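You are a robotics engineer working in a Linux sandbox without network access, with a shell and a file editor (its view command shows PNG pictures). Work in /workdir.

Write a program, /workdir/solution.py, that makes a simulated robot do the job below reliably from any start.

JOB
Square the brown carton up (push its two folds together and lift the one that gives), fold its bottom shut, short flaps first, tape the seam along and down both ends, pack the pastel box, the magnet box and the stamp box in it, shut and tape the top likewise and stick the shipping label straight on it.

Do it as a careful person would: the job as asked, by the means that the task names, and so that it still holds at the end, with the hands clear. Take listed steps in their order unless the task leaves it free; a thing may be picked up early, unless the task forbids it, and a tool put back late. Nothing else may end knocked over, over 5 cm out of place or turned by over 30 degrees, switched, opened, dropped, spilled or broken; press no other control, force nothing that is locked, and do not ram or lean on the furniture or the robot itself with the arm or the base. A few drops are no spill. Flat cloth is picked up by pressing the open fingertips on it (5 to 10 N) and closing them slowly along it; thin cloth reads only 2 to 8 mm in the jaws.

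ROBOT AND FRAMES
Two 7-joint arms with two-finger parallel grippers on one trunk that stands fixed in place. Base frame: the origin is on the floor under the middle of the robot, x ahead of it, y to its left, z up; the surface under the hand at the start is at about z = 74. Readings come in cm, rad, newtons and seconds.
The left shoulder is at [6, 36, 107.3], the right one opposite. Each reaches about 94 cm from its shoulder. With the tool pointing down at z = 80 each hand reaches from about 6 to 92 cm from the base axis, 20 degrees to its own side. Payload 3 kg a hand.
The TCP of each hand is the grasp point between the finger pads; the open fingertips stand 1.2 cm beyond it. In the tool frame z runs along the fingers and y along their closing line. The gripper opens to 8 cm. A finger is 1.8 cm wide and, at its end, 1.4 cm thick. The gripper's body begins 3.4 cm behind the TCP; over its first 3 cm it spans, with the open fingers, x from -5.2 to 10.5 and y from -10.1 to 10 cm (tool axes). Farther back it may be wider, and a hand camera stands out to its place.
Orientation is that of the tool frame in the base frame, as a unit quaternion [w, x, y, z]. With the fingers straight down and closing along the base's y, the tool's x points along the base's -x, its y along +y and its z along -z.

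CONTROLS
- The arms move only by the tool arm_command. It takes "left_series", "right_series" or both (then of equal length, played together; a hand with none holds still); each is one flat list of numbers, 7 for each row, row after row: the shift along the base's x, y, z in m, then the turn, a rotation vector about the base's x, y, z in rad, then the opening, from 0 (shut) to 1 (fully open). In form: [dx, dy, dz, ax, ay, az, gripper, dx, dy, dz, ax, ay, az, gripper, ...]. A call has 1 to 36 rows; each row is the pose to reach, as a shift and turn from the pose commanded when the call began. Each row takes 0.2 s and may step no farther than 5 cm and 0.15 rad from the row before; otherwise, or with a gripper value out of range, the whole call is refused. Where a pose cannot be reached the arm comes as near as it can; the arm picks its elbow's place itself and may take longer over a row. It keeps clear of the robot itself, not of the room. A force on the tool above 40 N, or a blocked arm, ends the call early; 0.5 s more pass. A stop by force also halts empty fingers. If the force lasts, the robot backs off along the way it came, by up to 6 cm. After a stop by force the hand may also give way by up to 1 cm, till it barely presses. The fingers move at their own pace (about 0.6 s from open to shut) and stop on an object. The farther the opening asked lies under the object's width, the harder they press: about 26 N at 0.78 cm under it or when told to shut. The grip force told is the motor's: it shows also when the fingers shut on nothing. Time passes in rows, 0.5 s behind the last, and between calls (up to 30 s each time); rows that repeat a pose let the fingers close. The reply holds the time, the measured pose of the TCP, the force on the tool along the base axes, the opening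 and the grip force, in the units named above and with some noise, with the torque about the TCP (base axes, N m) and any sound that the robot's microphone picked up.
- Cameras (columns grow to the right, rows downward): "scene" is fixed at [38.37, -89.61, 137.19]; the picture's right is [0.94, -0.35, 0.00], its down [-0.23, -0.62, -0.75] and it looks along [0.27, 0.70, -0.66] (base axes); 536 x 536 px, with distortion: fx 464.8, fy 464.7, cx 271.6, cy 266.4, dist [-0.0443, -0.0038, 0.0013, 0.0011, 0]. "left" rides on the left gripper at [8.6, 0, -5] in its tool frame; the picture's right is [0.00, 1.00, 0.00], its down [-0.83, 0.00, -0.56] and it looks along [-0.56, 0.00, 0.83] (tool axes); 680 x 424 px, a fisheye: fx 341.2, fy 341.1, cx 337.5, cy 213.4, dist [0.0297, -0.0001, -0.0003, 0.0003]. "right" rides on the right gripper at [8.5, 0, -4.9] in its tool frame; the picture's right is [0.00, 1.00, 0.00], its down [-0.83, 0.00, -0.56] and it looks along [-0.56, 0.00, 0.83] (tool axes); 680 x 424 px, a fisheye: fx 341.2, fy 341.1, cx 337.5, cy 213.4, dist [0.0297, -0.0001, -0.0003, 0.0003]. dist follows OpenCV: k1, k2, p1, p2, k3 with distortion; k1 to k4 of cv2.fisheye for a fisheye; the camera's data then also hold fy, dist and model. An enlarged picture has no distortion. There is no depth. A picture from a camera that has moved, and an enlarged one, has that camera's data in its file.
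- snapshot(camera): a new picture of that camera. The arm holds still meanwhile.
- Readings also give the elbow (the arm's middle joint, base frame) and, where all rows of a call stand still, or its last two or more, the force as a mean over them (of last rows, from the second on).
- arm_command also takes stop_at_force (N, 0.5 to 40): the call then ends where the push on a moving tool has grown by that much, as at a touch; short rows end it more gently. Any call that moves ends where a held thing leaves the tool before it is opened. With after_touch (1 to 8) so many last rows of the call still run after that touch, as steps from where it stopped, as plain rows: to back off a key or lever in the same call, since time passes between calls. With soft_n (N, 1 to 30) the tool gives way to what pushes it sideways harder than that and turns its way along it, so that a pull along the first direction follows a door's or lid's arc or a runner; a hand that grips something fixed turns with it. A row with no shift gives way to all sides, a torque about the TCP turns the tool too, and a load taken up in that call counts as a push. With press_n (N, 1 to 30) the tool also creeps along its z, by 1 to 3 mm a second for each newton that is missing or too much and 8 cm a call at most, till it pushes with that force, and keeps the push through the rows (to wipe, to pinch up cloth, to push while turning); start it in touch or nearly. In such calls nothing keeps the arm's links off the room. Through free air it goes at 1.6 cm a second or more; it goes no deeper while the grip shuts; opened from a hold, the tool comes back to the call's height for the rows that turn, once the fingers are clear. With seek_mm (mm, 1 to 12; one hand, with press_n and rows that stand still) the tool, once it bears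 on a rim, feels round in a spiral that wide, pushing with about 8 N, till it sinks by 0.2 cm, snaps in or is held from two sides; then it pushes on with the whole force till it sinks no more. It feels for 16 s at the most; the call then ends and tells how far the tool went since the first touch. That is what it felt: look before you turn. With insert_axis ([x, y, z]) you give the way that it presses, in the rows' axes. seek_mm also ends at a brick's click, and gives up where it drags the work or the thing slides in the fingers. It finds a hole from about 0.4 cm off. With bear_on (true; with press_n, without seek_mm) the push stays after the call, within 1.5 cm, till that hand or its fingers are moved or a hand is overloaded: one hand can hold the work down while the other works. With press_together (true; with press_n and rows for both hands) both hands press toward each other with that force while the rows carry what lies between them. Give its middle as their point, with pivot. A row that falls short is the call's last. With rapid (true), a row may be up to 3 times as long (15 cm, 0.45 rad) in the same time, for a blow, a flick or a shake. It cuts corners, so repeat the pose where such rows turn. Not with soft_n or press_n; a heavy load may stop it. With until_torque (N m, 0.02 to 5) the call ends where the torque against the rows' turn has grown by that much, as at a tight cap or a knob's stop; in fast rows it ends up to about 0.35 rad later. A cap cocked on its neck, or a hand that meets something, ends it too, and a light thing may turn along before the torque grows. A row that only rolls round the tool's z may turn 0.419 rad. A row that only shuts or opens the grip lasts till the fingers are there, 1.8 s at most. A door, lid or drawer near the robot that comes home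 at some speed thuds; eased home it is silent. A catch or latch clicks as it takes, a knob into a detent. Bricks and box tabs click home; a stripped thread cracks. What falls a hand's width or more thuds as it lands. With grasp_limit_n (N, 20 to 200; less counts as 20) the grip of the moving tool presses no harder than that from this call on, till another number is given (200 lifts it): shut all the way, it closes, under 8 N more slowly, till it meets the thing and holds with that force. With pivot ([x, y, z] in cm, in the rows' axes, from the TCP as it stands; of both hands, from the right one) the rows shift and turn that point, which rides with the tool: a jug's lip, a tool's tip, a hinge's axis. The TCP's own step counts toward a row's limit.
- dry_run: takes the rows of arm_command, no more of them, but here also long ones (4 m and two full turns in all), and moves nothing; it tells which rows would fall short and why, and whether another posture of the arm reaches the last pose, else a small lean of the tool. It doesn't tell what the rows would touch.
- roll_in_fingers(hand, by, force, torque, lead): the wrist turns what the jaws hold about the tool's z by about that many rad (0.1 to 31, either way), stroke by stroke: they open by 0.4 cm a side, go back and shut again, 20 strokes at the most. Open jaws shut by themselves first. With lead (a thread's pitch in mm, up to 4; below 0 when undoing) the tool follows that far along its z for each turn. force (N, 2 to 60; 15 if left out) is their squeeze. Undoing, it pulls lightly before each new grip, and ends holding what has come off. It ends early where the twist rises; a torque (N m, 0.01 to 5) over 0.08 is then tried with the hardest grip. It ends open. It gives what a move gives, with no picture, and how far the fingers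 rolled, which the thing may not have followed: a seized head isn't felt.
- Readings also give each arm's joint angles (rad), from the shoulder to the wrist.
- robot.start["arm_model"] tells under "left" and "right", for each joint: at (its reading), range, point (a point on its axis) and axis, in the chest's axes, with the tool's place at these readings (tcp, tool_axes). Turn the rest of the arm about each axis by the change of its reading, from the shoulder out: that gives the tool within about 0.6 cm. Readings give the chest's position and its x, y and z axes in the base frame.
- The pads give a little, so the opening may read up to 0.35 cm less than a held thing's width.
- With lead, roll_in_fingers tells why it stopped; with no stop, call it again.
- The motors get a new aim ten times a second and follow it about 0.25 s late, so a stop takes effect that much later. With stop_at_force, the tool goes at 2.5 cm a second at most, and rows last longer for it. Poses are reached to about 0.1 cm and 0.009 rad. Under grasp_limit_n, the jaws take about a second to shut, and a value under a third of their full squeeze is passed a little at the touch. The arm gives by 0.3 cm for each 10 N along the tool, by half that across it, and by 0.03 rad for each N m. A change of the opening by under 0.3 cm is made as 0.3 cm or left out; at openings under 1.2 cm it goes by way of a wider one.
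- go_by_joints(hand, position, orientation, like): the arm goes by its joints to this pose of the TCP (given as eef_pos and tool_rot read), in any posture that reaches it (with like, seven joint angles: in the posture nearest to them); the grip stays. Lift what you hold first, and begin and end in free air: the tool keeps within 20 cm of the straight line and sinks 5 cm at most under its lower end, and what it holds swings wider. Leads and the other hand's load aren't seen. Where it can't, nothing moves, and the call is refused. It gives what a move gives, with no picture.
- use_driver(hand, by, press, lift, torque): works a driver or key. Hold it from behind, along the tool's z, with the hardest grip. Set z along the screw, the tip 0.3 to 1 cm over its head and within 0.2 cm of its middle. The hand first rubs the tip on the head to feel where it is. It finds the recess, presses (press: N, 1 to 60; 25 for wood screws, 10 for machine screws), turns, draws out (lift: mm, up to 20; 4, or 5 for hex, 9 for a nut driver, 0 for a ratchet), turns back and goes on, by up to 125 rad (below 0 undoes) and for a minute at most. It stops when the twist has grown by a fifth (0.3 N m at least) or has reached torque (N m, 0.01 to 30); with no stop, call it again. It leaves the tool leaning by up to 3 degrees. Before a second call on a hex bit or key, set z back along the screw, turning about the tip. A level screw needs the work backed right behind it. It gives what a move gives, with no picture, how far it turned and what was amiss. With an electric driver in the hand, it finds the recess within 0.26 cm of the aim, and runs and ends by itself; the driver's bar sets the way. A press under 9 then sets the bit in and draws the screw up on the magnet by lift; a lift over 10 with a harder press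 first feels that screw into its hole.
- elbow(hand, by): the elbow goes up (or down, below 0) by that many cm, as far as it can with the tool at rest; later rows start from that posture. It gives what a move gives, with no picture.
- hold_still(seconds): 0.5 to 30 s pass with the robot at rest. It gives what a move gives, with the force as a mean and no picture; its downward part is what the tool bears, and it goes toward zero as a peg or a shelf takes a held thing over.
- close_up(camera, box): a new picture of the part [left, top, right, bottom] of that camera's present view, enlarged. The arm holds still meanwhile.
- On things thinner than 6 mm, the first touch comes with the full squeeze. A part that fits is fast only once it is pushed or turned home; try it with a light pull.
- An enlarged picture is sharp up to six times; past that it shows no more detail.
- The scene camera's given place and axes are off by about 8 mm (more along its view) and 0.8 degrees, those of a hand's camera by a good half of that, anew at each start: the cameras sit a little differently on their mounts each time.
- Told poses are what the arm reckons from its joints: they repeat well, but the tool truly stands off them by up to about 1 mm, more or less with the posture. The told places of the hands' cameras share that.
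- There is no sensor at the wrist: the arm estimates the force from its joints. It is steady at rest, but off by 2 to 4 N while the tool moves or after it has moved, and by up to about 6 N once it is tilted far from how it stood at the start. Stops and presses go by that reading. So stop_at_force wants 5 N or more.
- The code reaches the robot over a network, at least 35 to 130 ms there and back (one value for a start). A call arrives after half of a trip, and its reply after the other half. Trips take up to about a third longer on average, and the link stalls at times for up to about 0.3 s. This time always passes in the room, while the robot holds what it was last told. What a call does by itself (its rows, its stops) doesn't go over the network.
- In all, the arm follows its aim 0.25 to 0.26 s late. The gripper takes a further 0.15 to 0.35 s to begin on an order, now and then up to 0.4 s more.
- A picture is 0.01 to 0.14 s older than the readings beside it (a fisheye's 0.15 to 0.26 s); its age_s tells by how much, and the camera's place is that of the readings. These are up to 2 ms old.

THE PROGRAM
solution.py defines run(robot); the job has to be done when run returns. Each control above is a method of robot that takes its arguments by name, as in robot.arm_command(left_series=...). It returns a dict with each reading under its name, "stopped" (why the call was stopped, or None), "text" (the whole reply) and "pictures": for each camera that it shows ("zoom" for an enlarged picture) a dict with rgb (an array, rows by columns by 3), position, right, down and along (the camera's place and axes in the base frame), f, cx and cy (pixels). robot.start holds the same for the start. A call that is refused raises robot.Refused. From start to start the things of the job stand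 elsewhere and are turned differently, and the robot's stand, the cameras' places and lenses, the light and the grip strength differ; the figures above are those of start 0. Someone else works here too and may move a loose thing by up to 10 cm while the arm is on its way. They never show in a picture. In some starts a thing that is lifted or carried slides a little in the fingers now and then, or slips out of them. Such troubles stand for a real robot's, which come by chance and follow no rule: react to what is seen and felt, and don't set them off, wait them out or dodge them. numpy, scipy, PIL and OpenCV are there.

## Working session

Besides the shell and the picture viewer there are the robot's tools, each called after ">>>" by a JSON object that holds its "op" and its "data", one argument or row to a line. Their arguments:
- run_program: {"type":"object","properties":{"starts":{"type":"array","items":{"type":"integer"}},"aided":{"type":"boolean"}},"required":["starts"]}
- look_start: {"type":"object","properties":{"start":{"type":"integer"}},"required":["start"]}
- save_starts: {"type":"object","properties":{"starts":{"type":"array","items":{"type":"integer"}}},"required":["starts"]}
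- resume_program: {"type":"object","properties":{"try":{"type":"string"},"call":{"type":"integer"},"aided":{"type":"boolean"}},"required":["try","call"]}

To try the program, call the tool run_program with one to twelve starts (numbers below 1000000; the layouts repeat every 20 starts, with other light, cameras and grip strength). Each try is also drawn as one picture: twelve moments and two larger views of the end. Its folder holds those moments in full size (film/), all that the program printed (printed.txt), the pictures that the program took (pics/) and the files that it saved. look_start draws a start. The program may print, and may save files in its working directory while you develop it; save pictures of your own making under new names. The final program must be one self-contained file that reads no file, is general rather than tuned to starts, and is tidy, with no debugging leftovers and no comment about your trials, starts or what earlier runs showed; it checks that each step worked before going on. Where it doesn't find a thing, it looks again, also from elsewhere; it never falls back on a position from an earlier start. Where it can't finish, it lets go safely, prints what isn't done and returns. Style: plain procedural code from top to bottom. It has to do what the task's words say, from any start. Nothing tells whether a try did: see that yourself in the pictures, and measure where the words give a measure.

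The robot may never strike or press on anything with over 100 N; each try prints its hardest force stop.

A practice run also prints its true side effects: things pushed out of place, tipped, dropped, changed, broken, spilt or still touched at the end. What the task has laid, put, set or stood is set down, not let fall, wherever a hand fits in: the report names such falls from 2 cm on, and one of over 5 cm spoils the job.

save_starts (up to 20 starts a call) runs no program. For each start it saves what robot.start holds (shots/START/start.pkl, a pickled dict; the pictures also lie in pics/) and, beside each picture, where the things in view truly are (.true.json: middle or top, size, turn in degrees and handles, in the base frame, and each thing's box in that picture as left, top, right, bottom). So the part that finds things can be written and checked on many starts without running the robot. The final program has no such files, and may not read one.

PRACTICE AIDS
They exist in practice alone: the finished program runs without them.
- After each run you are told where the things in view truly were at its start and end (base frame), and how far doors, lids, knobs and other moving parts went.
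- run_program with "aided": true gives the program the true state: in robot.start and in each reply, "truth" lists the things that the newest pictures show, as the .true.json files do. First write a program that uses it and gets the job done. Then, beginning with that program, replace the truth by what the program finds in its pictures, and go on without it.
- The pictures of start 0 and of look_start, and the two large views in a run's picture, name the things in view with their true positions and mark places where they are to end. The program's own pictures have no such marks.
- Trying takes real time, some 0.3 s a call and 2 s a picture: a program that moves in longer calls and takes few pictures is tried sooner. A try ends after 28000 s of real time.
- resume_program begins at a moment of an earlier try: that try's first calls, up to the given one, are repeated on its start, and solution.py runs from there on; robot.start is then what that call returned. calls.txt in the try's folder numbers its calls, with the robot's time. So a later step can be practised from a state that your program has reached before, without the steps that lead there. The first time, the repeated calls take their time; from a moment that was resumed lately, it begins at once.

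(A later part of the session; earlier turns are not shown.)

>>> {"op": "run_program", "data": {
  "starts": [120,121,122,123,126,108,109,131,137,118,116,105],
  "aided": true
}}

```text
start 120: the program ran to its end; ended at 1064 s after 645 calls; force stops 0; side effects: none; picture: runs/091_start120/film.png
truly, at the start (base frame, cm): brown carton middle [61.0, -26.5, 74.2], turned -90.0 degrees; pastel box middle [48.6, -7.0, 75.3], turned 79.0 degrees; brown carton inside top [56.6, -26.5, 81.8], turned -90.0 degrees; magnet box middle [56.2, 10.5, 75.6], turned -86.0 degrees; stamp box middle [58.4, -8.4, 75.8], turned 36.0 degrees; shipping label middle [72.0, 2.5, 81.5], turned -90.0 degrees; label feeder middle [74.6, 2.5, 77.7], turned -90.0 degrees; brown carton back bottom flap middle [52.1, -41.5, 75.1], turned to 0.0 degrees (shut 90.0, open 0.0); brown carton right bottom flap middle [52.5, -45.0, 74.4], turned to -0.0 degrees (shut 90.0, open 0.0); brown carton back wall middle [61.0, -41.5, 75.1], turned to 178.0 degrees (shut 90.0, open 0.0); brown carton right wall middle [61.0, -45.0, 74.4], turned to 2.0 degrees (shut 90.0, open 0.0); brown carton front bottom flap middle [52.1, -26.5, 74.2], turned to 0.0 degrees (shut 90.0, open 0.0); brown carton left bottom flap middle [52.5, -23.0, 74.8], turned to 0.0 degrees (shut 90.0, open 0.0); brown carton back top flap middle [69.9, -41.5, 75.1], turned to 0.0 degrees (shut 90.0, open 0.0); brown carton left wall middle [61.0, -23.0, 74.8], turned to 2.0 degrees (shut 90.0, open 0.0); brown carton right top flap middle [69.5, -45.0, 74.4], turned to -0.0 degrees (shut 90.0, open 0.0)
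truly, at the end (base frame, cm): brown carton middle [56.2, -17.1, 79.2], turned 0.0 degrees; shipping label middle [56.1, -21.7, 84.5], turned -91.0 degrees; brown carton back top flap middle [56.4, -28.7, 84.3], turned to 90.3 degrees (shut 90.0, open 0.0); brown carton front top flap middle [56.2, -20.9, 84.3], turned to 90.6 degrees (shut 90.0, open 0.0); brown carton back wall middle [56.4, -32.5, 79.2], turned to 91.1 degrees (shut 90.0, open 0.0); brown carton left top flap middle [48.9, -24.7, 83.5], turned to 97.0 degrees (shut 90.0, open 0.0); brown carton right top flap middle [63.7, -24.9, 83.7], turned to 93.7 degrees (shut 90.0, open 0.0); brown carton left wall middle [45.1, -24.8, 79.2], turned to 88.9 degrees (shut 90.0, open 0.0); label feeder middle [74.6, 2.5, 77.7], turned -90.0 degrees; brown carton right wall middle [67.5, -24.8, 79.2], turned to 88.9 degrees (shut 90.0, open 0.0); red tape gun middle [62.9, -65.5, 76.9], turned 10.0 degrees
truly, parts that move: brown carton back bottom flap turns from 90 (shut) to 0 (open) degrees: 0 at the start, -2 to 90.6 on the way, 90 at the end; brown carton right bottom flap turns from 90 (shut) to 0 (open) degrees: -0 at the start, -0.9 to 163.2 on the way, 93.3 at the end; brown carton back wall turns from 90 (shut) to 0 (open) degrees: 178 at the start, 70.5 to 178 on the way, 91.1 at the end; brown carton right wall turns from 90 (shut) to 0 (open) degrees: 2 at the start, 2 to 109.5 on the way, 88.9 at the end; brown carton front bottom flap turns from 90 (shut) to 0 (open) degrees: 0 at the start, 0 to 90.6 on the way, 90 at the end; brown carton left bottom flap turns from 90 (shut) to 0 (open) degrees: 0 at the start, -0.3 to 158 on the way, 90.6 at the end; brown carton back top flap turns from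 90 (shut) to 0 (open) degrees: 0 at the start, -123.3 to 90.6 on the way, 90.3 at the end; brown carton left wall turns from 90 (shut) to 0 (open) degrees: 2 at the start, 2 to 109.5 on the way, 88.9 at the end
== end at call 645 t=1064

start 121: the program ran to its end; ended at 1053 s after 634 calls; force stops 0; side effects: none; picture: runs/091_start121/film.png
truly, at the start (base frame, cm): brown carton middle [68.6, -13.9, 74.2], turned -77.0 degrees; pastel box middle [55.9, 23.8, 75.3], turned -50.0 degrees; brown carton inside top [64.2, -14.9, 81.8], turned -77.0 degrees; magnet box middle [55.1, 3.6, 75.6], turned 3.0 degrees; stamp box middle [64.9, 4.0, 75.8], turned -136.0 degrees; shipping label middle [71.9, 20.2, 81.5], turned -59.0 degrees; brown carton back bottom flap middle [63.3, -30.5, 75.1], turned to 0.0 degrees (shut 90.0, open 0.0); brown carton back wall middle [72.0, -28.5, 75.1], turned to 178.0 degrees (shut 90.0, open 0.0); red tape gun middle [62.9, -50.6, 76.9], turned 10.0 degrees; brown carton front bottom flap middle [59.9, -15.9, 74.2], turned to 0.0 degrees (shut 90.0, open 0.0); brown carton back top flap middle [80.6, -26.5, 75.1], turned to -0.0 degrees (shut 90.0, open 0.0); brown carton left bottom flap middle [59.5, -12.4, 74.8], turned to 0.0 degrees (shut 90.0, open 0.0); label feeder middle [74.1, 21.6, 77.7], turned -59.0 degrees; brown carton left wall middle [67.8, -10.5, 74.8], turned to 2.0 degrees (shut 90.0, open 0.0); brown carton front top flap middle [77.2, -11.9, 74.2], turned to 0.0 degrees (shut 90.0, open 0.0); brown carton left top flap middle [76.1, -8.6, 74.8], turned to 0.0 degrees (shut 90.0, open 0.0)
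truly, at the end (base frame, cm): brown carton middle [56.0, -15.3, 79.2], turned 0.0 degrees; shipping label middle [55.9, -19.7, 84.5], turned -90.0 degrees; brown carton front top flap middle [56.0, -19.1, 84.3], turned to 90.4 degrees (shut 90.0, open 0.0); brown carton back top flap middle [56.6, -26.8, 84.3], turned to 90.2 degrees (shut 90.0, open 0.0); brown carton back wall middle [56.6, -30.6, 79.2], turned to 92.3 degrees (shut 90.0, open 0.0); brown carton left top flap middle [48.9, -22.8, 83.7], turned to 93.9 degrees (shut 90.0, open 0.0); brown carton right top flap middle [63.7, -23.1, 83.5], turned to 95.7 degrees (shut 90.0, open 0.0); red tape gun middle [63.0, -50.3, 76.9], turned 10.0 degrees; brown carton left wall middle [45.1, -23.0, 79.2], turned to 87.7 degrees (shut 90.0, open 0.0); brown carton right wall middle [67.5, -22.9, 79.2], turned to 87.7 degrees (shut 90.0, open 0.0); label feeder middle [74.1, 21.6, 77.7], turned -59.0 degrees
truly, parts that move: brown carton back bottom flap turns from 90 (shut) to 0 (open) degrees: 0 at the start, -2 to 90.5 on the way, 90 at the end; brown carton back wall turns from 90 (shut) to 0 (open) degrees: 178 at the start, 70.8 to 178 on the way, 92.3 at the end; brown carton front bottom flap turns from 90 (shut) to 0 (open) degrees: 0 at the start, 0 to 90.5 on the way, 90 at the end; brown carton back top flap turns from 90 (shut) to 0 (open) degrees: -0 at the start, -121.9 to 90.5 on the way, 90.2 at the end; brown carton left bottom flap turns from 90 (shut) to 0 (open) degrees: 0 at the start, -1.5 to 159.4 on the way, 91.1 at the end; brown carton left wall turns from 90 (shut) to 0 (open) degrees: 2 at the start, 2 to 109.2 on the way, 87.7 at the end; brown carton front top flap turns from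 90 (shut) to 0 (open) degrees: 0 at the start, -125.9 to 90.4 on the way, 90.4 at the end; brown carton left top flap turns from 90 (shut) to 0 (open) degrees: 0 at the start, -36.4 to 158.6 on the way, 93.9 at the end
== end at call 634 t=1053

start 122: the program ran to its end; ended at 1112 s after 661 calls; force stops 0; side effects: none; picture: runs/091_start122/film.png
truly, at the start (base frame, cm): brown carton middle [66.5, -19.9, 74.2], turned -98.0 degrees; pastel box middle [56.4, 0.9, 75.3], turned -178.0 degrees; brown carton inside top [62.1, -19.2, 81.8], turned -98.0 degrees; magnet box middle [54.5, 11.5, 75.6], turned 116.0 degrees; stamp box middle [80.7, -0.2, 75.8], turned 51.0 degrees; shipping label middle [78.7, 15.3, 81.5], turned -106.0 degrees; brown carton back bottom flap middle [55.5, -33.4, 75.1], turned to 0.0 degrees (shut 90.0, open 0.0); brown carton right bottom flap middle [55.4, -36.9, 74.4], turned to -0.0 degrees (shut 90.0, open 0.0); brown carton back wall middle [64.3, -34.7, 75.1], turned to 178.0 degrees (shut 90.0, open 0.0); brown carton front bottom flap middle [57.8, -18.6, 74.2], turned to 0.0 degrees (shut 90.0, open 0.0); brown carton right wall middle [63.8, -38.2, 74.4], turned to 2.0 degrees (shut 90.0, open 0.0); brown carton left bottom flap middle [58.7, -15.1, 74.8], turned to 0.0 degrees (shut 90.0, open 0.0); brown carton left wall middle [67.1, -16.4, 74.8], turned to 2.0 degrees (shut 90.0, open 0.0); brown carton back top flap middle [73.1, -36.0, 75.1], turned to 0.0 degrees (shut 90.0, open 0.0); label feeder middle [81.2, 14.6, 77.7], turned -106.0 degrees; brown carton front top flap middle [75.3, -21.2, 74.2], turned to 0.0 degrees (shut 90.0, open 0.0)
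truly, at the end (base frame, cm): brown carton middle [60.9, -15.0, 79.2], turned 0.0 degrees; shipping label middle [60.8, -19.4, 84.5], turned -89.0 degrees; brown carton front top flap middle [60.9, -18.9, 84.3], turned to 90.5 degrees (shut 90.0, open 0.0); brown carton back top flap middle [61.3, -26.6, 84.3], turned to 90.3 degrees (shut 90.0, open 0.0); brown carton back wall middle [61.3, -30.4, 79.2], turned to 91.6 degrees (shut 90.0, open 0.0); brown carton left top flap middle [53.7, -22.7, 83.6], turned to 94.9 degrees (shut 90.0, open 0.0); brown carton right top flap middle [68.5, -22.8, 83.6], turned to 94.5 degrees (shut 90.0, open 0.0); red tape gun middle [68.3, -55.5, 76.9], turned 10.0 degrees; brown carton left wall middle [49.9, -22.8, 79.2], turned to 88.4 degrees (shut 90.0, open 0.0); brown carton front bottom flap middle [60.9, -18.9, 74.2], turned to 90.0 degrees (shut 90.0, open 0.0); brown carton right wall middle [72.3, -22.7, 79.2], turned to 88.4 degrees (shut 90.0, open 0.0); label feeder middle [81.1, 14.6, 77.7], turned -106.0 degrees
truly, parts that move: brown carton back bottom flap turns from 90 (shut) to 0 (open) degrees: 0 at the start, -1.9 to 90.6 on the way, 90 at the end; brown carton right bottom flap turns from 90 (shut) to 0 (open) degrees: -0 at the start, -0.3 to 161.9 on the way, 92.6 at the end; brown carton back wall turns from 90 (shut) to 0 (open) degrees: 178 at the start, 71.1 to 178 on the way, 91.6 at the end; brown carton front bottom flap turns from 90 (shut) to 0 (open) degrees: 0 at the start, 0 to 90.6 on the way, 90 at the end; brown carton right wall turns from 90 (shut) to 0 (open) degrees: 2 at the start, 2 to 108.9 on the way, 88.4 at the end; brown carton left bottom flap turns from 90 (shut) to 0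 (open) degrees: 0 at the start, -0.9 to 160.1 on the way, 91.6 at the end; brown carton left wall turns from 90 (shut) to 0 (open) degrees: 2 at the start, 2 to 108.9 on the way, 88.4 at the end; brown carton back top flap turns from 90 (shut) to 0 (open) degrees: 0 at the start, -120.7 to 90.5 on the way, 90.3 at the end
== end at call 661 t=1111

start 123: the program ran to its end; ended at 1216 s after 723 calls; force stops 1, the hardest at 40 N; side effects: none; picture: runs/091_start123/film.png
truly, at the start (base frame, cm): brown carton middle [46.0, -14.9, 74.2], turned -78.0 degrees; pastel box middle [57.1, 16.8, 75.3], turned 81.0 degrees; brown carton inside top [41.6, -15.8, 81.8], turned -78.0 degrees; magnet box middle [59.1, 1.0, 75.6], turned 179.0 degrees; stamp box middle [70.8, -4.2, 75.8], turned 145.0 degrees; shipping label middle [69.0, 11.2, 81.5], turned -93.0 degrees; label feeder middle [71.6, 11.0, 77.7], turned -93.0 degrees; brown carton back wall middle [49.2, -29.5, 75.1], turned to 178.0 degrees (shut 90.0, open 0.0); brown carton right wall middle [49.9, -33.0, 74.4], turned to 2.0 degrees (shut 90.0, open 0.0); brown carton back top flap middle [57.9, -27.6, 75.1], turned to 0.0 degrees (shut 90.0, open 0.0); brown carton back bottom flap middle [40.5, -31.4, 75.1], turned to 0.0 degrees (shut 90.0, open 0.0); brown carton right bottom flap middle [41.6, -34.8, 74.4], turned to -0.0 degrees (shut 90.0, open 0.0); brown carton front top flap middle [54.6, -13.0, 74.2], turned to 0.0 degrees (shut 90.0, open 0.0); brown carton front bottom flap middle [37.3, -16.8, 74.2], turned to 0.0 degrees (shut 90.0, open 0.0); brown carton left wall middle [45.2, -11.5, 74.8], turned to 2.0 degrees (shut 90.0, open 0.0); red tape gun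 middle [52.9, -55.6, 76.9], turned 10.0 degrees
truly, at the end (base frame, cm): brown carton middle [57.0, -15.9, 79.2], turned 0.0 degrees; shipping label middle [57.4, -20.4, 84.5], turned -89.0 degrees; brown carton front top flap middle [57.0, -19.7, 84.3], turned to 90.5 degrees (shut 90.0, open 0.0); brown carton back top flap middle [57.5, -27.4, 84.3], turned to 90.3 degrees (shut 90.0, open 0.0); brown carton back wall middle [57.5, -31.2, 79.2], turned to 91.5 degrees (shut 90.0, open 0.0); brown carton left top flap middle [49.9, -23.5, 83.5], turned to 96.5 degrees (shut 90.0, open 0.0); red tape gun middle [53.1, -55.6, 76.9], turned 10.0 degrees; brown carton right top flap middle [64.6, -23.6, 83.6], turned to 94.4 degrees (shut 90.0, open 0.0); brown carton left wall middle [46.1, -23.6, 79.2], turned to 88.5 degrees (shut 90.0, open 0.0); label feeder middle [71.5, 11.0, 77.7], turned -93.0 degrees; brown carton back bottom flap middle [57.5, -27.4, 74.2], turned to 90.0 degrees (shut 90.0, open 0.0); brown carton right wall middle [68.4, -23.5, 79.2], turned to 88.5 degrees (shut 90.0, open 0.0); carton leaflet middle [84.5, -32.3, 87.3], turned -95.0 degrees
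truly, parts that move: brown carton back wall turns from 90 (shut) to 0 (open) degrees: 178 at the start, 70.9 to 178 on the way, 91.5 at the end; brown carton right wall turns from 90 (shut) to 0 (open) degrees: 2 at the start, 2 to 109.1 on the way, 88.5 at the end; brown carton back top flap turns from 90 (shut) to 0 (open) degrees: 0 at the start, -121.8 to 90.5 on the way, 90.3 at the end; brown carton back bottom flap turns from 90 (shut) to 0 (open) degrees: 0 at the start, -2 to 90.6 on the way, 90 at the end; brown carton right bottom flap turns from 90 (shut) to 0 (open) degrees: -0 at the start, -0.5 to 162.6 on the way, 93.1 at the end; brown carton front top flap turns from 90 (shut) to 0 (open) degrees: 0 at the start, -125.2 to 90.6 on the way, 90.5 at the end; brown carton front bottom flap turns from 90 (shut) to 0 (open) degrees: 0 at the start, -0.1 to 90.5 on the way, 90 at the end; brown carton left wall turns from 90 (shut) to 0 (open) degrees: 2 at the start, 2 to 109.1 on the way, 88.5 at the end
== end at call 721 t=1216

start 126: the program ran to its end; ended at 982 s after 615 calls; force stops 0; side effects: none; picture: runs/091_start126/film.png
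truly, at the start (base frame, cm): brown carton middle [45.4, -12.0, 74.2], turned -110.0 degrees; pastel box middle [35.2, 10.2, 75.3], turned -95.0 degrees; brown carton inside top [41.2, -10.5, 81.8], turned -110.0 degrees; magnet box middle [46.0, 6.9, 75.6], turned -137.0 degrees; stamp box middle [68.7, 3.5, 75.8], turned -47.0 degrees; shipping label middle [59.5, 16.8, 81.5], turned -89.0 degrees; brown carton back top flap middle [48.7, -29.1, 75.1], turned to 0.0 degrees (shut 90.0, open 0.0); brown carton front top flap middle [53.7, -15.0, 74.2], turned to 0.0 degrees (shut 90.0, open 0.0); brown carton left top flap middle [54.6, -11.5, 74.8], turned to 0.0 degrees (shut 90.0, open 0.0); label feeder middle [62.1, 16.8, 77.7], turned -89.0 degrees; brown carton back wall middle [40.4, -26.1, 75.1], turned to 178.0 degrees (shut 90.0, open 0.0); brown carton right top flap middle [47.2, -32.3, 74.4], turned to -0.0 degrees (shut 90.0, open 0.0); brown carton left wall middle [46.6, -8.7, 74.8], turned to 2.0 degrees (shut 90.0, open 0.0); brown carton right wall middle [39.2, -29.5, 74.4], turned to 2.0 degrees (shut 90.0, open 0.0); brown carton back bottom flap middle [32.0, -23.2, 75.1], turned to 0.0 degrees (shut 90.0, open 0.0); brown carton front bottom flap middle [37.0, -9.0, 74.2], turned to 0.0 degrees (shut 90.0, open 0.0)
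truly, at the end (base frame, cm): brown carton middle [53.9, -15.7, 79.2], turned 0.0 degrees; shipping label middle [54.0, -20.2, 84.5], turned -89.0 degrees; brown carton front top flap middle [53.9, -19.5, 84.3], turned to 90.5 degrees (shut 90.0, open 0.0); brown carton back top flap middle [54.4, -27.2, 84.3], turned to 90.2 degrees (shut 90.0, open 0.0); brown carton back wall middle [54.4, -31.1, 79.2], turned to 92.1 degrees (shut 90.0, open 0.0); brown carton left top flap middle [46.8, -23.3, 83.5], turned to 96.5 degrees (shut 90.0, open 0.0); red tape gun middle [47.9, -55.6, 76.9], turned 10.0 degrees; brown carton right top flap middle [61.5, -23.5, 83.7], turned to 93.7 degrees (shut 90.0, open 0.0); brown carton left wall middle [43.0, -23.4, 79.2], turned to 87.9 degrees (shut 90.0, open 0.0); label feeder middle [61.9, 17.1, 77.7], turned -92.0 degrees; brown carton right wall middle [65.4, -23.4, 79.2], turned to 87.9 degrees (shut 90.0, open 0.0); carton leaflet middle [79.7, -33.1, 87.3], turned -96.0 degrees
truly, parts that move: brown carton back top flap turns from 90 (shut) to 0 (open) degrees: 0 at the start, -122.2 to 90.5 on the way, 90.2 at the end; brown carton front top flap turns from 90 (shut) to 0 (open) degrees: 0 at the start, -123.7 to 90.5 on the way, 90.5 at the end; brown carton left top flap turns from 90 (shut) to 0 (open) degrees: 0 at the start, -36.5 to 162.6 on the way, 96.5 at the end; brown carton back wall turns from 90 (shut) to 0 (open) degrees: 178 at the start, 70.9 to 178 on the way, 92.1 at the end; brown carton right top flap turns from 90 (shut) to 0 (open) degrees: -0 at the start, -36.8 to 158.3 on the way, 93.7 at the end; brown carton left wall turns from 90 (shut) to 0 (open) degrees: 2 at the start, 2 to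 109.1 on the way, 87.9 at the end; brown carton right wall turns from 90 (shut) to 0 (open) degrees: 2 at the start, 2 to 109.1 on the way, 87.9 at the end; brown carton back bottom flap turns from 90 (shut) to 0 (open) degrees: 0 at the start, -2 to 90.5 on the way, 90 at the end
== end at call 615 t=982

start 108: the program ran to its end; ended at 1171 s after 688 calls; force stops 0; side effects: none; picture: runs/091_start108/film.png
truly, at the start (base frame, cm): brown carton middle [66.3, -23.8, 74.2], turned -80.0 degrees; pastel box middle [49.0, -0.8, 75.3], turned -114.0 degrees; brown carton inside top [62.0, -24.6, 81.8], turned -80.0 degrees; magnet box middle [82.3, -2.8, 75.6], turned -77.0 degrees; stamp box middle [66.1, -5.0, 75.8], turned -25.0 degrees; shipping label middle [68.6, 13.4, 81.5], turned -100.0 degrees; brown carton back bottom flap middle [60.2, -40.1, 75.1], turned to 0.0 degrees (shut 90.0, open 0.0); brown carton right bottom flap middle [61.2, -43.5, 74.4], turned to -0.0 degrees (shut 90.0, open 0.0); brown carton front bottom flap middle [57.6, -25.3, 74.2], turned to 0.0 degrees (shut 90.0, open 0.0); brown carton left bottom flap middle [57.4, -21.8, 74.8], turned to 0.0 degrees (shut 90.0, open 0.0); brown carton back wall middle [69.0, -38.6, 75.1], turned to 178.0 degrees (shut 90.0, open 0.0); brown carton right wall middle [69.6, -42.0, 74.4], turned to 2.0 degrees (shut 90.0, open 0.0); brown carton left wall middle [65.7, -20.3, 74.8], turned to 2.0 degrees (shut 90.0, open 0.0); red tape gun middle [62.9, -60.6, 76.9], turned 10.0 degrees; brown carton back top flap middle [77.7, -37.0, 75.1], turned to 0.0 degrees (shut 90.0, open 0.0); brown carton right top flap middle [77.9, -40.5, 74.4], turned to -0.0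 degrees (shut 90.0, open 0.0)
truly, at the end (base frame, cm): brown carton middle [55.4, -16.5, 79.2], turned 0.0 degrees; shipping label middle [55.3, -20.8, 84.5], turned -90.0 degrees; brown carton back top flap middle [55.7, -28.0, 84.3], turned to 90.3 degrees (shut 90.0, open 0.0); brown carton front top flap middle [55.4, -20.3, 84.3], turned to 90.5 degrees (shut 90.0, open 0.0); brown carton back wall middle [55.7, -31.8, 79.2], turned to 91.3 degrees (shut 90.0, open 0.0); brown carton left top flap middle [48.2, -24.0, 83.6], turned to 94.8 degrees (shut 90.0, open 0.0); brown carton right top flap middle [62.9, -24.2, 83.6], turned to 95.1 degrees (shut 90.0, open 0.0); brown carton left wall middle [44.4, -24.1, 79.2], turned to 88.7 degrees (shut 90.0, open 0.0); red tape gun middle [63.4, -60.3, 76.9], turned 10.0 degrees; brown carton right wall middle [66.7, -24.2, 79.2], turned to 88.7 degrees (shut 90.0, open 0.0); label feeder middle [71.1, 13.0, 77.7], turned -100.0 degrees
truly, parts that move: brown carton back bottom flap turns from 90 (shut) to 0 (open) degrees: 0 at the start, -1.9 to 90.6 on the way, 90 at the end; brown carton right bottom flap turns from 90 (shut) to 0 (open) degrees: -0 at the start, -1.2 to 162.3 on the way, 92.9 at the end; brown carton front bottom flap turns from 90 (shut) to 0 (open) degrees: 0 at the start, -0.1 to 90.5 on the way, 90 at the end; brown carton left bottom flap turns from 90 (shut) to 0 (open) degrees: 0 at the start, -0.8 to 159.2 on the way, 91.2 at the end; brown carton back wall turns from 90 (shut) to 0 (open) degrees: 178 at the start, 71.2 to 178 on the way, 91.3 at the end; brown carton right wall turns from 90 (shut) to 0 (open) degrees: 2 at the start, 2 to 108.8 on the way, 88.7 at the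 end; brown carton left wall turns from 90 (shut) to 0 (open) degrees: 2 at the start, 2 to 108.8 on the way, 88.7 at the end; brown carton back top flap turns from 90 (shut) to 0 (open) degrees: 0 at the start, -123 to 90.6 on the way, 90.3 at the end
== end at call 688 t=1171

start 109: the program ran to its end; ended at 1050 s after 673 calls; force stops 1, the hardest at 40 N; side effects: none; picture: runs/091_start109/film.png
truly, at the start (base frame, cm): brown carton middle [48.6, -16.7, 74.2], turned -102.0 degrees; pastel box middle [40.9, 2.9, 75.3], turned 172.0 degrees; brown carton inside top [44.2, -15.7, 81.8], turned -102.0 degrees; magnet box middle [41.7, 13.3, 75.6], turned 80.0 degrees; stamp box middle [52.5, 6.2, 75.8], turned -83.0 degrees; shipping label middle [63.8, 10.7, 81.5], turned -97.0 degrees; brown carton back top flap middle [54.1, -33.2, 75.1], turned to 0.0 degrees (shut 90.0, open 0.0); brown carton back wall middle [45.4, -31.3, 75.1], turned to 178.0 degrees (shut 90.0, open 0.0); brown carton front top flap middle [57.3, -18.5, 74.2], turned to 0.0 degrees (shut 90.0, open 0.0); brown carton right top flap middle [53.0, -36.5, 74.4], turned to -0.0 degrees (shut 90.0, open 0.0); brown carton left top flap middle [57.6, -15.0, 74.8], turned to 0.0 degrees (shut 90.0, open 0.0); brown carton right wall middle [44.7, -34.8, 74.4], turned to 2.0 degrees (shut 90.0, open 0.0); brown carton left wall middle [49.3, -13.2, 74.8], turned to 2.0 degrees (shut 90.0, open 0.0); carton leaflet middle [79.9, -29.4, 87.3], turned -99.0 degrees; brown carton back bottom flap middle [36.8, -29.5, 75.1], turned to 0.0 degrees (shut 90.0, open 0.0); brown carton right bottom flap middle [36.4, -33.0, 74.4], turned to -0.0 degrees (shut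 90.0, open 0.0)
truly, at the end (base frame, cm): brown carton middle [54.6, -15.4, 79.2], turned 0.0 degrees; shipping label middle [54.9, -20.0, 84.5], turned -88.0 degrees; brown carton front top flap middle [54.6, -19.3, 84.3], turned to 90.5 degrees (shut 90.0, open 0.0); brown carton back top flap middle [55.2, -27.0, 84.3], turned to 90.3 degrees (shut 90.0, open 0.0); brown carton back wall middle [55.2, -30.8, 79.2], turned to 91.9 degrees (shut 90.0, open 0.0); brown carton left top flap middle [47.5, -23.1, 83.6], turned to 95.2 degrees (shut 90.0, open 0.0); red tape gun middle [48.0, -55.4, 76.9], turned 11.0 degrees; brown carton right top flap middle [62.3, -23.2, 83.6], turned to 95.3 degrees (shut 90.0, open 0.0); label feeder middle [66.4, 10.4, 77.7], turned -97.0 degrees; brown carton left wall middle [43.7, -23.2, 79.2], turned to 88.1 degrees (shut 90.0, open 0.0); brown carton right wall middle [66.1, -23.0, 79.2], turned to 88.1 degrees (shut 90.0, open 0.0); carton leaflet middle [79.9, -29.4, 87.3], turned -99.0 degrees
truly, parts that move: brown carton back top flap turns from 90 (shut) to 0 (open) degrees: 0 at the start, -122.3 to 90.5 on the way, 90.3 at the end; brown carton back wall turns from 90 (shut) to 0 (open) degrees: 178 at the start, 71.1 to 178 on the way, 91.9 at the end; brown carton front top flap turns from 90 (shut) to 0 (open) degrees: 0 at the start, -124.9 to 90.5 on the way, 90.5 at the end; brown carton right top flap turns from 90 (shut) to 0 (open) degrees: -0 at the start, -36.3 to 160.9 on the way, 95.3 at the end; brown carton left top flap turns from 90 (shut) to 0 (open) degrees: 0 at the start, -36.1 to 160.5 on the way, 95.2 at the end; brown carton right wall turns from 90 (shut) to 0 (open) degrees: 2 at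 the start, 2 to 108.9 on the way, 88.1 at the end; brown carton left wall turns from 90 (shut) to 0 (open) degrees: 2 at the start, 2 to 108.9 on the way, 88.1 at the end; brown carton back bottom flap turns from 90 (shut) to 0 (open) degrees: 0 at the start, -2.1 to 90.5 on the way, 90 at the end
== end at call 673 t=1049

start 131: the program ran to its end; ended at 1101 s after 644 calls; force stops 0; side effects: none; picture: runs/091_start131/film.png
truly, at the start (base frame, cm): brown carton middle [44.5, -14.1, 74.2], turned -85.0 degrees; pastel box middle [34.7, 15.0, 75.3], turned -73.0 degrees; brown carton inside top [40.0, -14.5, 81.8], turned -85.0 degrees; magnet box middle [44.2, 8.7, 75.6], turned -115.0 degrees; stamp box middle [67.4, 9.9, 75.8], turned 20.0 degrees; shipping label middle [54.9, 23.4, 81.5], turned -70.0 degrees; label feeder middle [57.3, 24.3, 77.7], turned -70.0 degrees; brown carton back top flap middle [54.6, -28.3, 75.1], turned to 0.0 degrees (shut 90.0, open 0.0); brown carton back wall middle [45.7, -29.0, 75.1], turned to 178.0 degrees (shut 90.0, open 0.0); carton leaflet middle [76.4, -29.4, 87.3], turned -87.0 degrees; brown carton front top flap middle [53.3, -13.4, 74.2], turned to 0.0 degrees (shut 90.0, open 0.0); brown carton left top flap middle [52.7, -9.9, 74.8], turned to 0.0 degrees (shut 90.0, open 0.0); brown carton left wall middle [44.2, -10.6, 74.8], turned to 2.0 degrees (shut 90.0, open 0.0); brown carton back bottom flap middle [36.9, -29.8, 75.1], turned to 0.0 degrees (shut 90.0, open 0.0); brown carton front bottom flap middle [35.6, -14.8, 74.2], turned to 0.0 degrees (shut 90.0, open 0.0); brown carton left bottom flap middle [35.7, -11.3, 74.8], turned to 0.0 degrees (shut 90.0, open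 0.0)
truly, at the end (base frame, cm): brown carton middle [51.2, -14.0, 79.2], turned 0.0 degrees; shipping label middle [51.2, -18.4, 84.5], turned -90.0 degrees; brown carton front top flap middle [51.2, -17.8, 84.3], turned to 90.5 degrees (shut 90.0, open 0.0); brown carton back top flap middle [51.7, -25.5, 84.3], turned to 90.2 degrees (shut 90.0, open 0.0); brown carton back wall middle [51.7, -29.4, 79.2], turned to 92.2 degrees (shut 90.0, open 0.0); red tape gun middle [48.1, -50.6, 76.9], turned 11.0 degrees; brown carton left top flap middle [44.0, -21.5, 83.5], turned to 96.1 degrees (shut 90.0, open 0.0); brown carton right top flap middle [58.8, -21.8, 83.7], turned to 93.4 degrees (shut 90.0, open 0.0); brown carton left wall middle [40.2, -21.6, 79.2], turned to 87.8 degrees (shut 90.0, open 0.0); brown carton front bottom flap middle [51.2, -17.8, 74.2], turned to 90.0 degrees (shut 90.0, open 0.0); brown carton right wall middle [62.6, -21.7, 79.2], turned to 87.8 degrees (shut 90.0, open 0.0); carton leaflet middle [76.7, -29.4, 87.3], turned -87.0 degrees; label feeder middle [57.3, 24.3, 77.7], turned -70.0 degrees
truly, parts that move: brown carton back top flap turns from 90 (shut) to 0 (open) degrees: 0 at the start, -122.8 to 90.4 on the way, 90.2 at the end; brown carton back wall turns from 90 (shut) to 0 (open) degrees: 178 at the start, 70.9 to 178 on the way, 92.2 at the end; brown carton front top flap turns from 90 (shut) to 0 (open) degrees: 0 at the start, -125.1 to 90.5 on the way, 90.5 at the end; brown carton left top flap turns from 90 (shut) to 0 (open) degrees: 0 at the start, -36.4 to 161.8 on the way, 96.1 at the end; brown carton left wall turns from 90 (shut) to 0 (open) degrees: 2 at the start, 2 to 109.1 on the way, 87.8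 at the end; brown carton back bottom flap turns from 90 (shut) to 0 (open) degrees: 0 at the start, -1.9 to 90.5 on the way, 90 at the end; brown carton front bottom flap turns from 90 (shut) to 0 (open) degrees: 0 at the start, -0.2 to 90.5 on the way, 90 at the end; brown carton left bottom flap turns from 90 (shut) to 0 (open) degrees: 0 at the start, 0 to 157.6 on the way, 90.2 at the end
== end at call 644 t=1101

start 137: the program ran to its end; ended at 1170 s after 712 calls; force stops 3, the hardest at 40 N; side effects: none; picture: runs/091_start137/film.png
truly, at the start (base frame, cm): brown carton middle [61.3, -25.1, 74.2], turned -91.0 degrees; pastel box middle [60.7, 10.0, 75.3], turned -90.0 degrees; brown carton inside top [56.8, -25.0, 81.8], turned -91.0 degrees; magnet box middle [57.4, -4.8, 75.6], turned 146.0 degrees; stamp box middle [67.8, -2.8, 75.8], turned -30.0 degrees; shipping label middle [69.3, 10.1, 81.5], turned -79.0 degrees; brown carton back bottom flap middle [52.2, -40.0, 75.1], turned to 0.0 degrees (shut 90.0, open 0.0); label feeder middle [71.8, 10.6, 77.7], turned -79.0 degrees; brown carton front bottom flap middle [52.4, -25.0, 74.2], turned to 0.0 degrees (shut 90.0, open 0.0); brown carton back wall middle [61.1, -40.1, 75.1], turned to 178.0 degrees (shut 90.0, open 0.0); brown carton left bottom flap middle [52.8, -21.5, 74.8], turned to 0.0 degrees (shut 90.0, open 0.0); brown carton left wall middle [61.3, -21.6, 74.8], turned to 2.0 degrees (shut 90.0, open 0.0); brown carton back top flap middle [70.0, -40.2, 75.1], turned to 0.0 degrees (shut 90.0, open 0.0); brown carton front top flap middle [70.1, -25.2, 74.2], turned to 0.0 degrees (shut 90.0, open 0.0); brown carton left top flap middle [69.8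, -21.7, 74.8], turned to 0.0 degrees (shut 90.0, open 0.0)
truly, at the end (base frame, cm): brown carton middle [60.4, -16.3, 79.2], turned 0.0 degrees; shipping label middle [60.6, -20.8, 84.5], turned -89.0 degrees; brown carton front top flap middle [60.4, -20.2, 84.3], turned to 90.4 degrees (shut 90.0, open 0.0); brown carton back top flap middle [61.0, -27.9, 84.3], turned to 90.2 degrees (shut 90.0, open 0.0); brown carton back wall middle [61.0, -31.7, 79.2], turned to 92.4 degrees (shut 90.0, open 0.0); brown carton left top flap middle [53.3, -23.9, 83.5], turned to 96.1 degrees (shut 90.0, open 0.0); brown carton right top flap middle [68.1, -24.2, 83.7], turned to 94.0 degrees (shut 90.0, open 0.0); label feeder middle [71.8, 10.6, 77.7], turned -79.0 degrees; brown carton left wall middle [49.5, -24.0, 79.2], turned to 87.6 degrees (shut 90.0, open 0.0); brown carton right wall middle [71.9, -24.0, 79.2], turned to 87.6 degrees (shut 90.0, open 0.0); red tape gun middle [68.0, -65.5, 76.9], turned 9.0 degrees
truly, parts that move: brown carton back bottom flap turns from 90 (shut) to 0 (open) degrees: 0 at the start, -2 to 90.5 on the way, 90 at the end; brown carton front bottom flap turns from 90 (shut) to 0 (open) degrees: 0 at the start, 0 to 90.4 on the way, 90 at the end; brown carton back wall turns from 90 (shut) to 0 (open) degrees: 178 at the start, 70.9 to 178 on the way, 92.4 at the end; brown carton left bottom flap turns from 90 (shut) to 0 (open) degrees: 0 at the start, -0.9 to 159.2 on the way, 91.1 at the end; brown carton left wall turns from 90 (shut) to 0 (open) degrees: 2 at the start, 2 to 109.1 on the way, 87.6 at the end; brown carton back top flap turns from 90 (shut) to 0 (open) degrees: 0 at the start, -123.7 to 90.4 on the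 way, 90.2 at the end; brown carton front top flap turns from 90 (shut) to 0 (open) degrees: 0 at the start, -123.6 to 90.5 on the way, 90.4 at the end; brown carton left top flap turns from 90 (shut) to 0 (open) degrees: 0 at the start, -36.6 to 162.1 on the way, 96.1 at the end
== end at call 712 t=1170

start 118: the program ran to its end; ended at 1029 s after 620 calls; force stops 0; side effects: none; picture: runs/091_start118/film.png
truly, at the start (base frame, cm): brown carton middle [51.7, -7.2, 74.2], turned -95.0 degrees; pastel box middle [47.6, 14.7, 75.3], turned -78.0 degrees; brown carton inside top [47.2, -6.8, 81.8], turned -95.0 degrees; magnet box middle [58.7, 22.7, 75.6], turned 5.0 degrees; stamp box middle [68.0, 6.3, 75.8], turned 104.0 degrees; shipping label middle [72.7, 21.8, 81.5], turned -55.0 degrees; brown carton back wall middle [50.4, -22.1, 75.1], turned to 178.0 degrees (shut 90.0, open 0.0); brown carton back bottom flap middle [41.6, -21.4, 75.1], turned to 0.0 degrees (shut 90.0, open 0.0); brown carton right wall middle [50.2, -25.6, 74.4], turned to 2.0 degrees (shut 90.0, open 0.0); brown carton right bottom flap middle [41.7, -24.9, 74.4], turned to -0.0 degrees (shut 90.0, open 0.0); brown carton back top flap middle [59.3, -22.9, 75.1], turned to 0.0 degrees (shut 90.0, open 0.0); brown carton right top flap middle [58.6, -26.3, 74.4], turned to -0.0 degrees (shut 90.0, open 0.0); brown carton front bottom flap middle [42.8, -6.5, 74.2], turned to 0.0 degrees (shut 90.0, open 0.0); brown carton left wall middle [51.9, -3.7, 74.8], turned to 2.0 degrees (shut 90.0, open 0.0); brown carton left bottom flap middle [43.5, -3.0, 74.8], turned to 0.0 degrees (shut 90.0, open 0.0); brown carton front top flap middle [60.5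, -7.9, 74.2], turned to 0.0 degrees (shut 90.0, open 0.0)
truly, at the end (base frame, cm): brown carton middle [57.0, -13.8, 79.2], turned 0.0 degrees; shipping label middle [57.1, -18.3, 84.5], turned -89.0 degrees; brown carton front top flap middle [57.0, -17.7, 84.3], turned to 90.4 degrees (shut 90.0, open 0.0); brown carton back top flap middle [57.6, -25.4, 84.3], turned to 90.2 degrees (shut 90.0, open 0.0); brown carton back wall middle [57.6, -29.2, 79.2], turned to 92.1 degrees (shut 90.0, open 0.0); red tape gun middle [58.2, -45.6, 76.9], turned 10.0 degrees; brown carton left top flap middle [49.9, -21.4, 83.7], turned to 93.9 degrees (shut 90.0, open 0.0); brown carton right top flap middle [64.7, -21.6, 83.6], turned to 95.3 degrees (shut 90.0, open 0.0); brown carton left wall middle [46.1, -21.6, 79.2], turned to 87.9 degrees (shut 90.0, open 0.0); brown carton right wall middle [68.5, -21.5, 79.2], turned to 87.9 degrees (shut 90.0, open 0.0); label feeder middle [74.8, 23.2, 77.7], turned -55.0 degrees
truly, parts that move: brown carton back wall turns from 90 (shut) to 0 (open) degrees: 178 at the start, 71 to 178 on the way, 92.1 at the end; brown carton back bottom flap turns from 90 (shut) to 0 (open) degrees: 0 at the start, -1.9 to 90.5 on the way, 90 at the end; brown carton right wall turns from 90 (shut) to 0 (open) degrees: 2 at the start, 2 to 109 on the way, 87.9 at the end; brown carton right bottom flap turns from 90 (shut) to 0 (open) degrees: -0 at the start, -0.7 to 161.7 on the way, 92.4 at the end; brown carton back top flap turns from 90 (shut) to 0 (open) degrees: 0 at the start, -121.7 to 90.5 on the way, 90.2 at the end; brown carton right top flap turns from 90 (shut) to 0 (open) degrees: -0 at the start, -36.6 to 160.8 on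 the way, 95.3 at the end; brown carton front bottom flap turns from 90 (shut) to 0 (open) degrees: 0 at the start, 0 to 90.5 on the way, 90 at the end; brown carton left wall turns from 90 (shut) to 0 (open) degrees: 2 at the start, 2 to 109 on the way, 87.9 at the end
== end at call 620 t=1029

start 116: the program ran to its end; ended at 1069 s after 637 calls; force stops 0; side effects: none; picture: runs/091_start116/film.png
truly, at the start (base frame, cm): brown carton middle [42.2, -21.8, 74.2], turned -7.0 degrees; pastel box middle [36.4, 0.9, 75.3], turned -51.0 degrees; brown carton inside top [41.6, -26.3, 81.8], turned -7.0 degrees; magnet box middle [47.5, 17.6, 75.6], turned 38.0 degrees; stamp box middle [50.7, 4.5, 75.8], turned -24.0 degrees; shipping label middle [60.1, 10.9, 81.5], turned -96.0 degrees; label feeder middle [62.7, 10.7, 77.7], turned -96.0 degrees; brown carton front bottom flap middle [41.1, -30.6, 74.2], turned to 0.0 degrees (shut 90.0, open 0.0); brown carton left bottom flap middle [37.7, -29.8, 74.8], turned to 0.0 degrees (shut 90.0, open 0.0); brown carton back bottom flap middle [56.0, -32.5, 75.1], turned to 0.0 degrees (shut 90.0, open 0.0); brown carton right bottom flap middle [59.5, -32.5, 74.4], turned to -0.0 degrees (shut 90.0, open 0.0); brown carton left wall middle [38.7, -21.4, 74.8], turned to 2.0 degrees (shut 90.0, open 0.0); red tape gun middle [47.9, -55.6, 76.9], turned 10.0 degrees; brown carton front top flap middle [43.3, -13.0, 74.2], turned to 0.0 degrees (shut 90.0, open 0.0); brown carton back wall middle [57.1, -23.7, 75.1], turned to 178.0 degrees (shut 90.0, open 0.0); brown carton left top flap middle [39.8, -13.0, 74.8], turned to 0.0 degrees (shut 90.0, open 0.0)
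truly, at the end (base frame, cm): brown carton middle [52.9, -15.2, 79.2], turned 0.0 degrees; shipping label middle [52.8, -19.8, 84.5], turned -89.0 degrees; brown carton front top flap middle [52.9, -19.1, 84.3], turned to 90.6 degrees (shut 90.0, open 0.0); brown carton back top flap middle [53.2, -26.8, 84.3], turned to 90.3 degrees (shut 90.0, open 0.0); brown carton back wall middle [53.2, -30.6, 79.2], turned to 91.2 degrees (shut 90.0, open 0.0); brown carton left top flap middle [45.7, -22.9, 83.5], turned to 96.5 degrees (shut 90.0, open 0.0); red tape gun middle [47.9, -55.6, 76.9], turned 10.0 degrees; brown carton right top flap middle [60.4, -23.0, 83.7], turned to 93.2 degrees (shut 90.0, open 0.0); label feeder middle [63.1, 12.8, 77.7], turned -104.0 degrees; brown carton left wall middle [41.9, -22.9, 79.2], turned to 88.8 degrees (shut 90.0, open 0.0); brown carton right wall middle [64.2, -22.9, 79.2], turned to 88.8 degrees (shut 90.0, open 0.0); carton leaflet middle [77.9, -30.8, 87.3], turned -95.0 degrees
truly, parts that move: brown carton front bottom flap turns from 90 (shut) to 0 (open) degrees: 0 at the start, -0.1 to 90.6 on the way, 90 at the end; brown carton left bottom flap turns from 90 (shut) to 0 (open) degrees: 0 at the start, 0 to 159.1 on the way, 91.2 at the end; brown carton back bottom flap turns from 90 (shut) to 0 (open) degrees: 0 at the start, -2 to 90.6 on the way, 90 at the end; brown carton right bottom flap turns from 90 (shut) to 0 (open) degrees: -0 at the start, -1 to 162.6 on the way, 92.9 at the end; brown carton left wall turns from 90 (shut) to 0 (open) degrees: 2 at the start, 2 to 109 on the way, 88.8 at the end; brown carton front top flap turns from 90 (shut) to 0 (open) degrees: 0 at the start, -124.1 to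 90.6 on the way, 90.6 at the end; brown carton back wall turns from 90 (shut) to 0 (open) degrees: 178 at the start, 71 to 178 on the way, 91.2 at the end; brown carton left top flap turns from 90 (shut) to 0 (open) degrees: 0 at the start, -36.2 to 162.6 on the way, 96.5 at the end
== end at call 637 t=1069

start 105: the program ran to its end; ended at 163 s after 97 calls; force stops 0; side effects: none; picture: runs/091_start105/film.png
truly, at the start (base frame, cm): brown carton middle [44.4, -17.1, 74.2], turned -86.0 degrees; pastel box middle [47.3, 29.1, 75.3], turned -138.0 degrees; brown carton inside top [39.9, -17.4, 81.8], turned -86.0 degrees; magnet box middle [33.0, 13.7, 75.6], turned 149.0 degrees; stamp box middle [47.8, 6.9, 75.8], turned 152.0 degrees; shipping label middle [60.6, 16.5, 81.5], turned -102.0 degrees; label feeder middle [63.1, 15.9, 77.7], turned -102.0 degrees; brown carton back top flap middle [54.3, -31.5, 75.1], turned to 0.0 degrees (shut 90.0, open 0.0); brown carton front top flap middle [53.3, -16.5, 74.2], turned to 0.0 degrees (shut 90.0, open 0.0); brown carton back wall middle [45.4, -32.1, 75.1], turned to 178.0 degrees (shut 90.0, open 0.0); brown carton left top flap middle [52.6, -13.0, 74.8], turned to 0.0 degrees (shut 90.0, open 0.0); brown carton left wall middle [44.1, -13.6, 74.8], turned to 2.0 degrees (shut 90.0, open 0.0); brown carton right wall middle [45.7, -35.6, 74.4], turned to 2.0 degrees (shut 90.0, open 0.0); brown carton back bottom flap middle [36.6, -32.7, 75.1], turned to 0.0 degrees (shut 90.0, open 0.0); brown carton front bottom flap middle [35.5, -17.7, 74.2], turned to 0.0 degrees (shut 90.0, open 0.0); brown carton left bottom flap middle [35.7, -14.2, 74.8], turned to 0.0 degrees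 (shut 90.0, open 0.0)
truly, at the end (base frame, cm): pastel box middle [47.3, 29.1, 75.3], turned -138.0 degrees; brown carton inside top [39.9, -17.4, 81.9], turned -86.0 degrees; magnet box middle [33.0, 13.7, 75.6], turned 149.0 degrees; stamp box middle [47.8, 6.9, 75.8], turned 152.0 degrees; shipping label middle [60.6, 16.5, 81.5], turned -102.0 degrees; red tape gun middle [47.9, -50.1, 76.9], turned 10.0 degrees; label feeder middle [63.1, 15.9, 77.7], turned -102.0 degrees; brown carton right wall middle [45.7, -35.6, 74.4], turned to 2.0 degrees (shut 90.0, open 0.0); brown carton back wall middle [45.4, -32.1, 75.1], turned to 178.0 degrees (shut 90.0, open 0.0); brown carton right top flap middle [54.1, -35.0, 74.4], turned to -0.0 degrees (shut 90.0, open 0.0); brown carton back top flap middle [54.3, -31.5, 75.1], turned to 0.0 degrees (shut 90.0, open 0.0)
truly, parts that move: brown carton back top flap turns from 90 (shut) to 0 (open) degrees: 0 at the start, 0 to 0 on the way, 0 at the end; brown carton front top flap turns from 90 (shut) to 0 (open) degrees: 0 at the start, 0 to 0 on the way, 0 at the end; brown carton back wall turns from 90 (shut) to 0 (open) degrees: 178 at the start, 178 to 178 on the way, 178 at the end; brown carton left top flap turns from 90 (shut) to 0 (open) degrees: 0 at the start, 0 to 0 on the way, 0 at the end; brown carton left wall turns from 90 (shut) to 0 (open) degrees: 2 at the start, 2 to 2 on the way, 2 at the end; brown carton right wall turns from 90 (shut) to 0 (open) degrees: 2 at the start, 2 to 2 on the way, 2 at the end; brown carton back bottom flap turns from 90 (shut) to 0 (open) degrees: 0 at the start, 0 to 0.6 on the way, 0.5 at the end; brown carton front bottom flap turns from 90 (shut) to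 0 (open) degrees: 0 at the start, 0 to 0.1 on the way, 0.1 at the end
FAILED at call 97 first <run_path>.Failed: experiment over x1(); raise Failed('experiment over')
```

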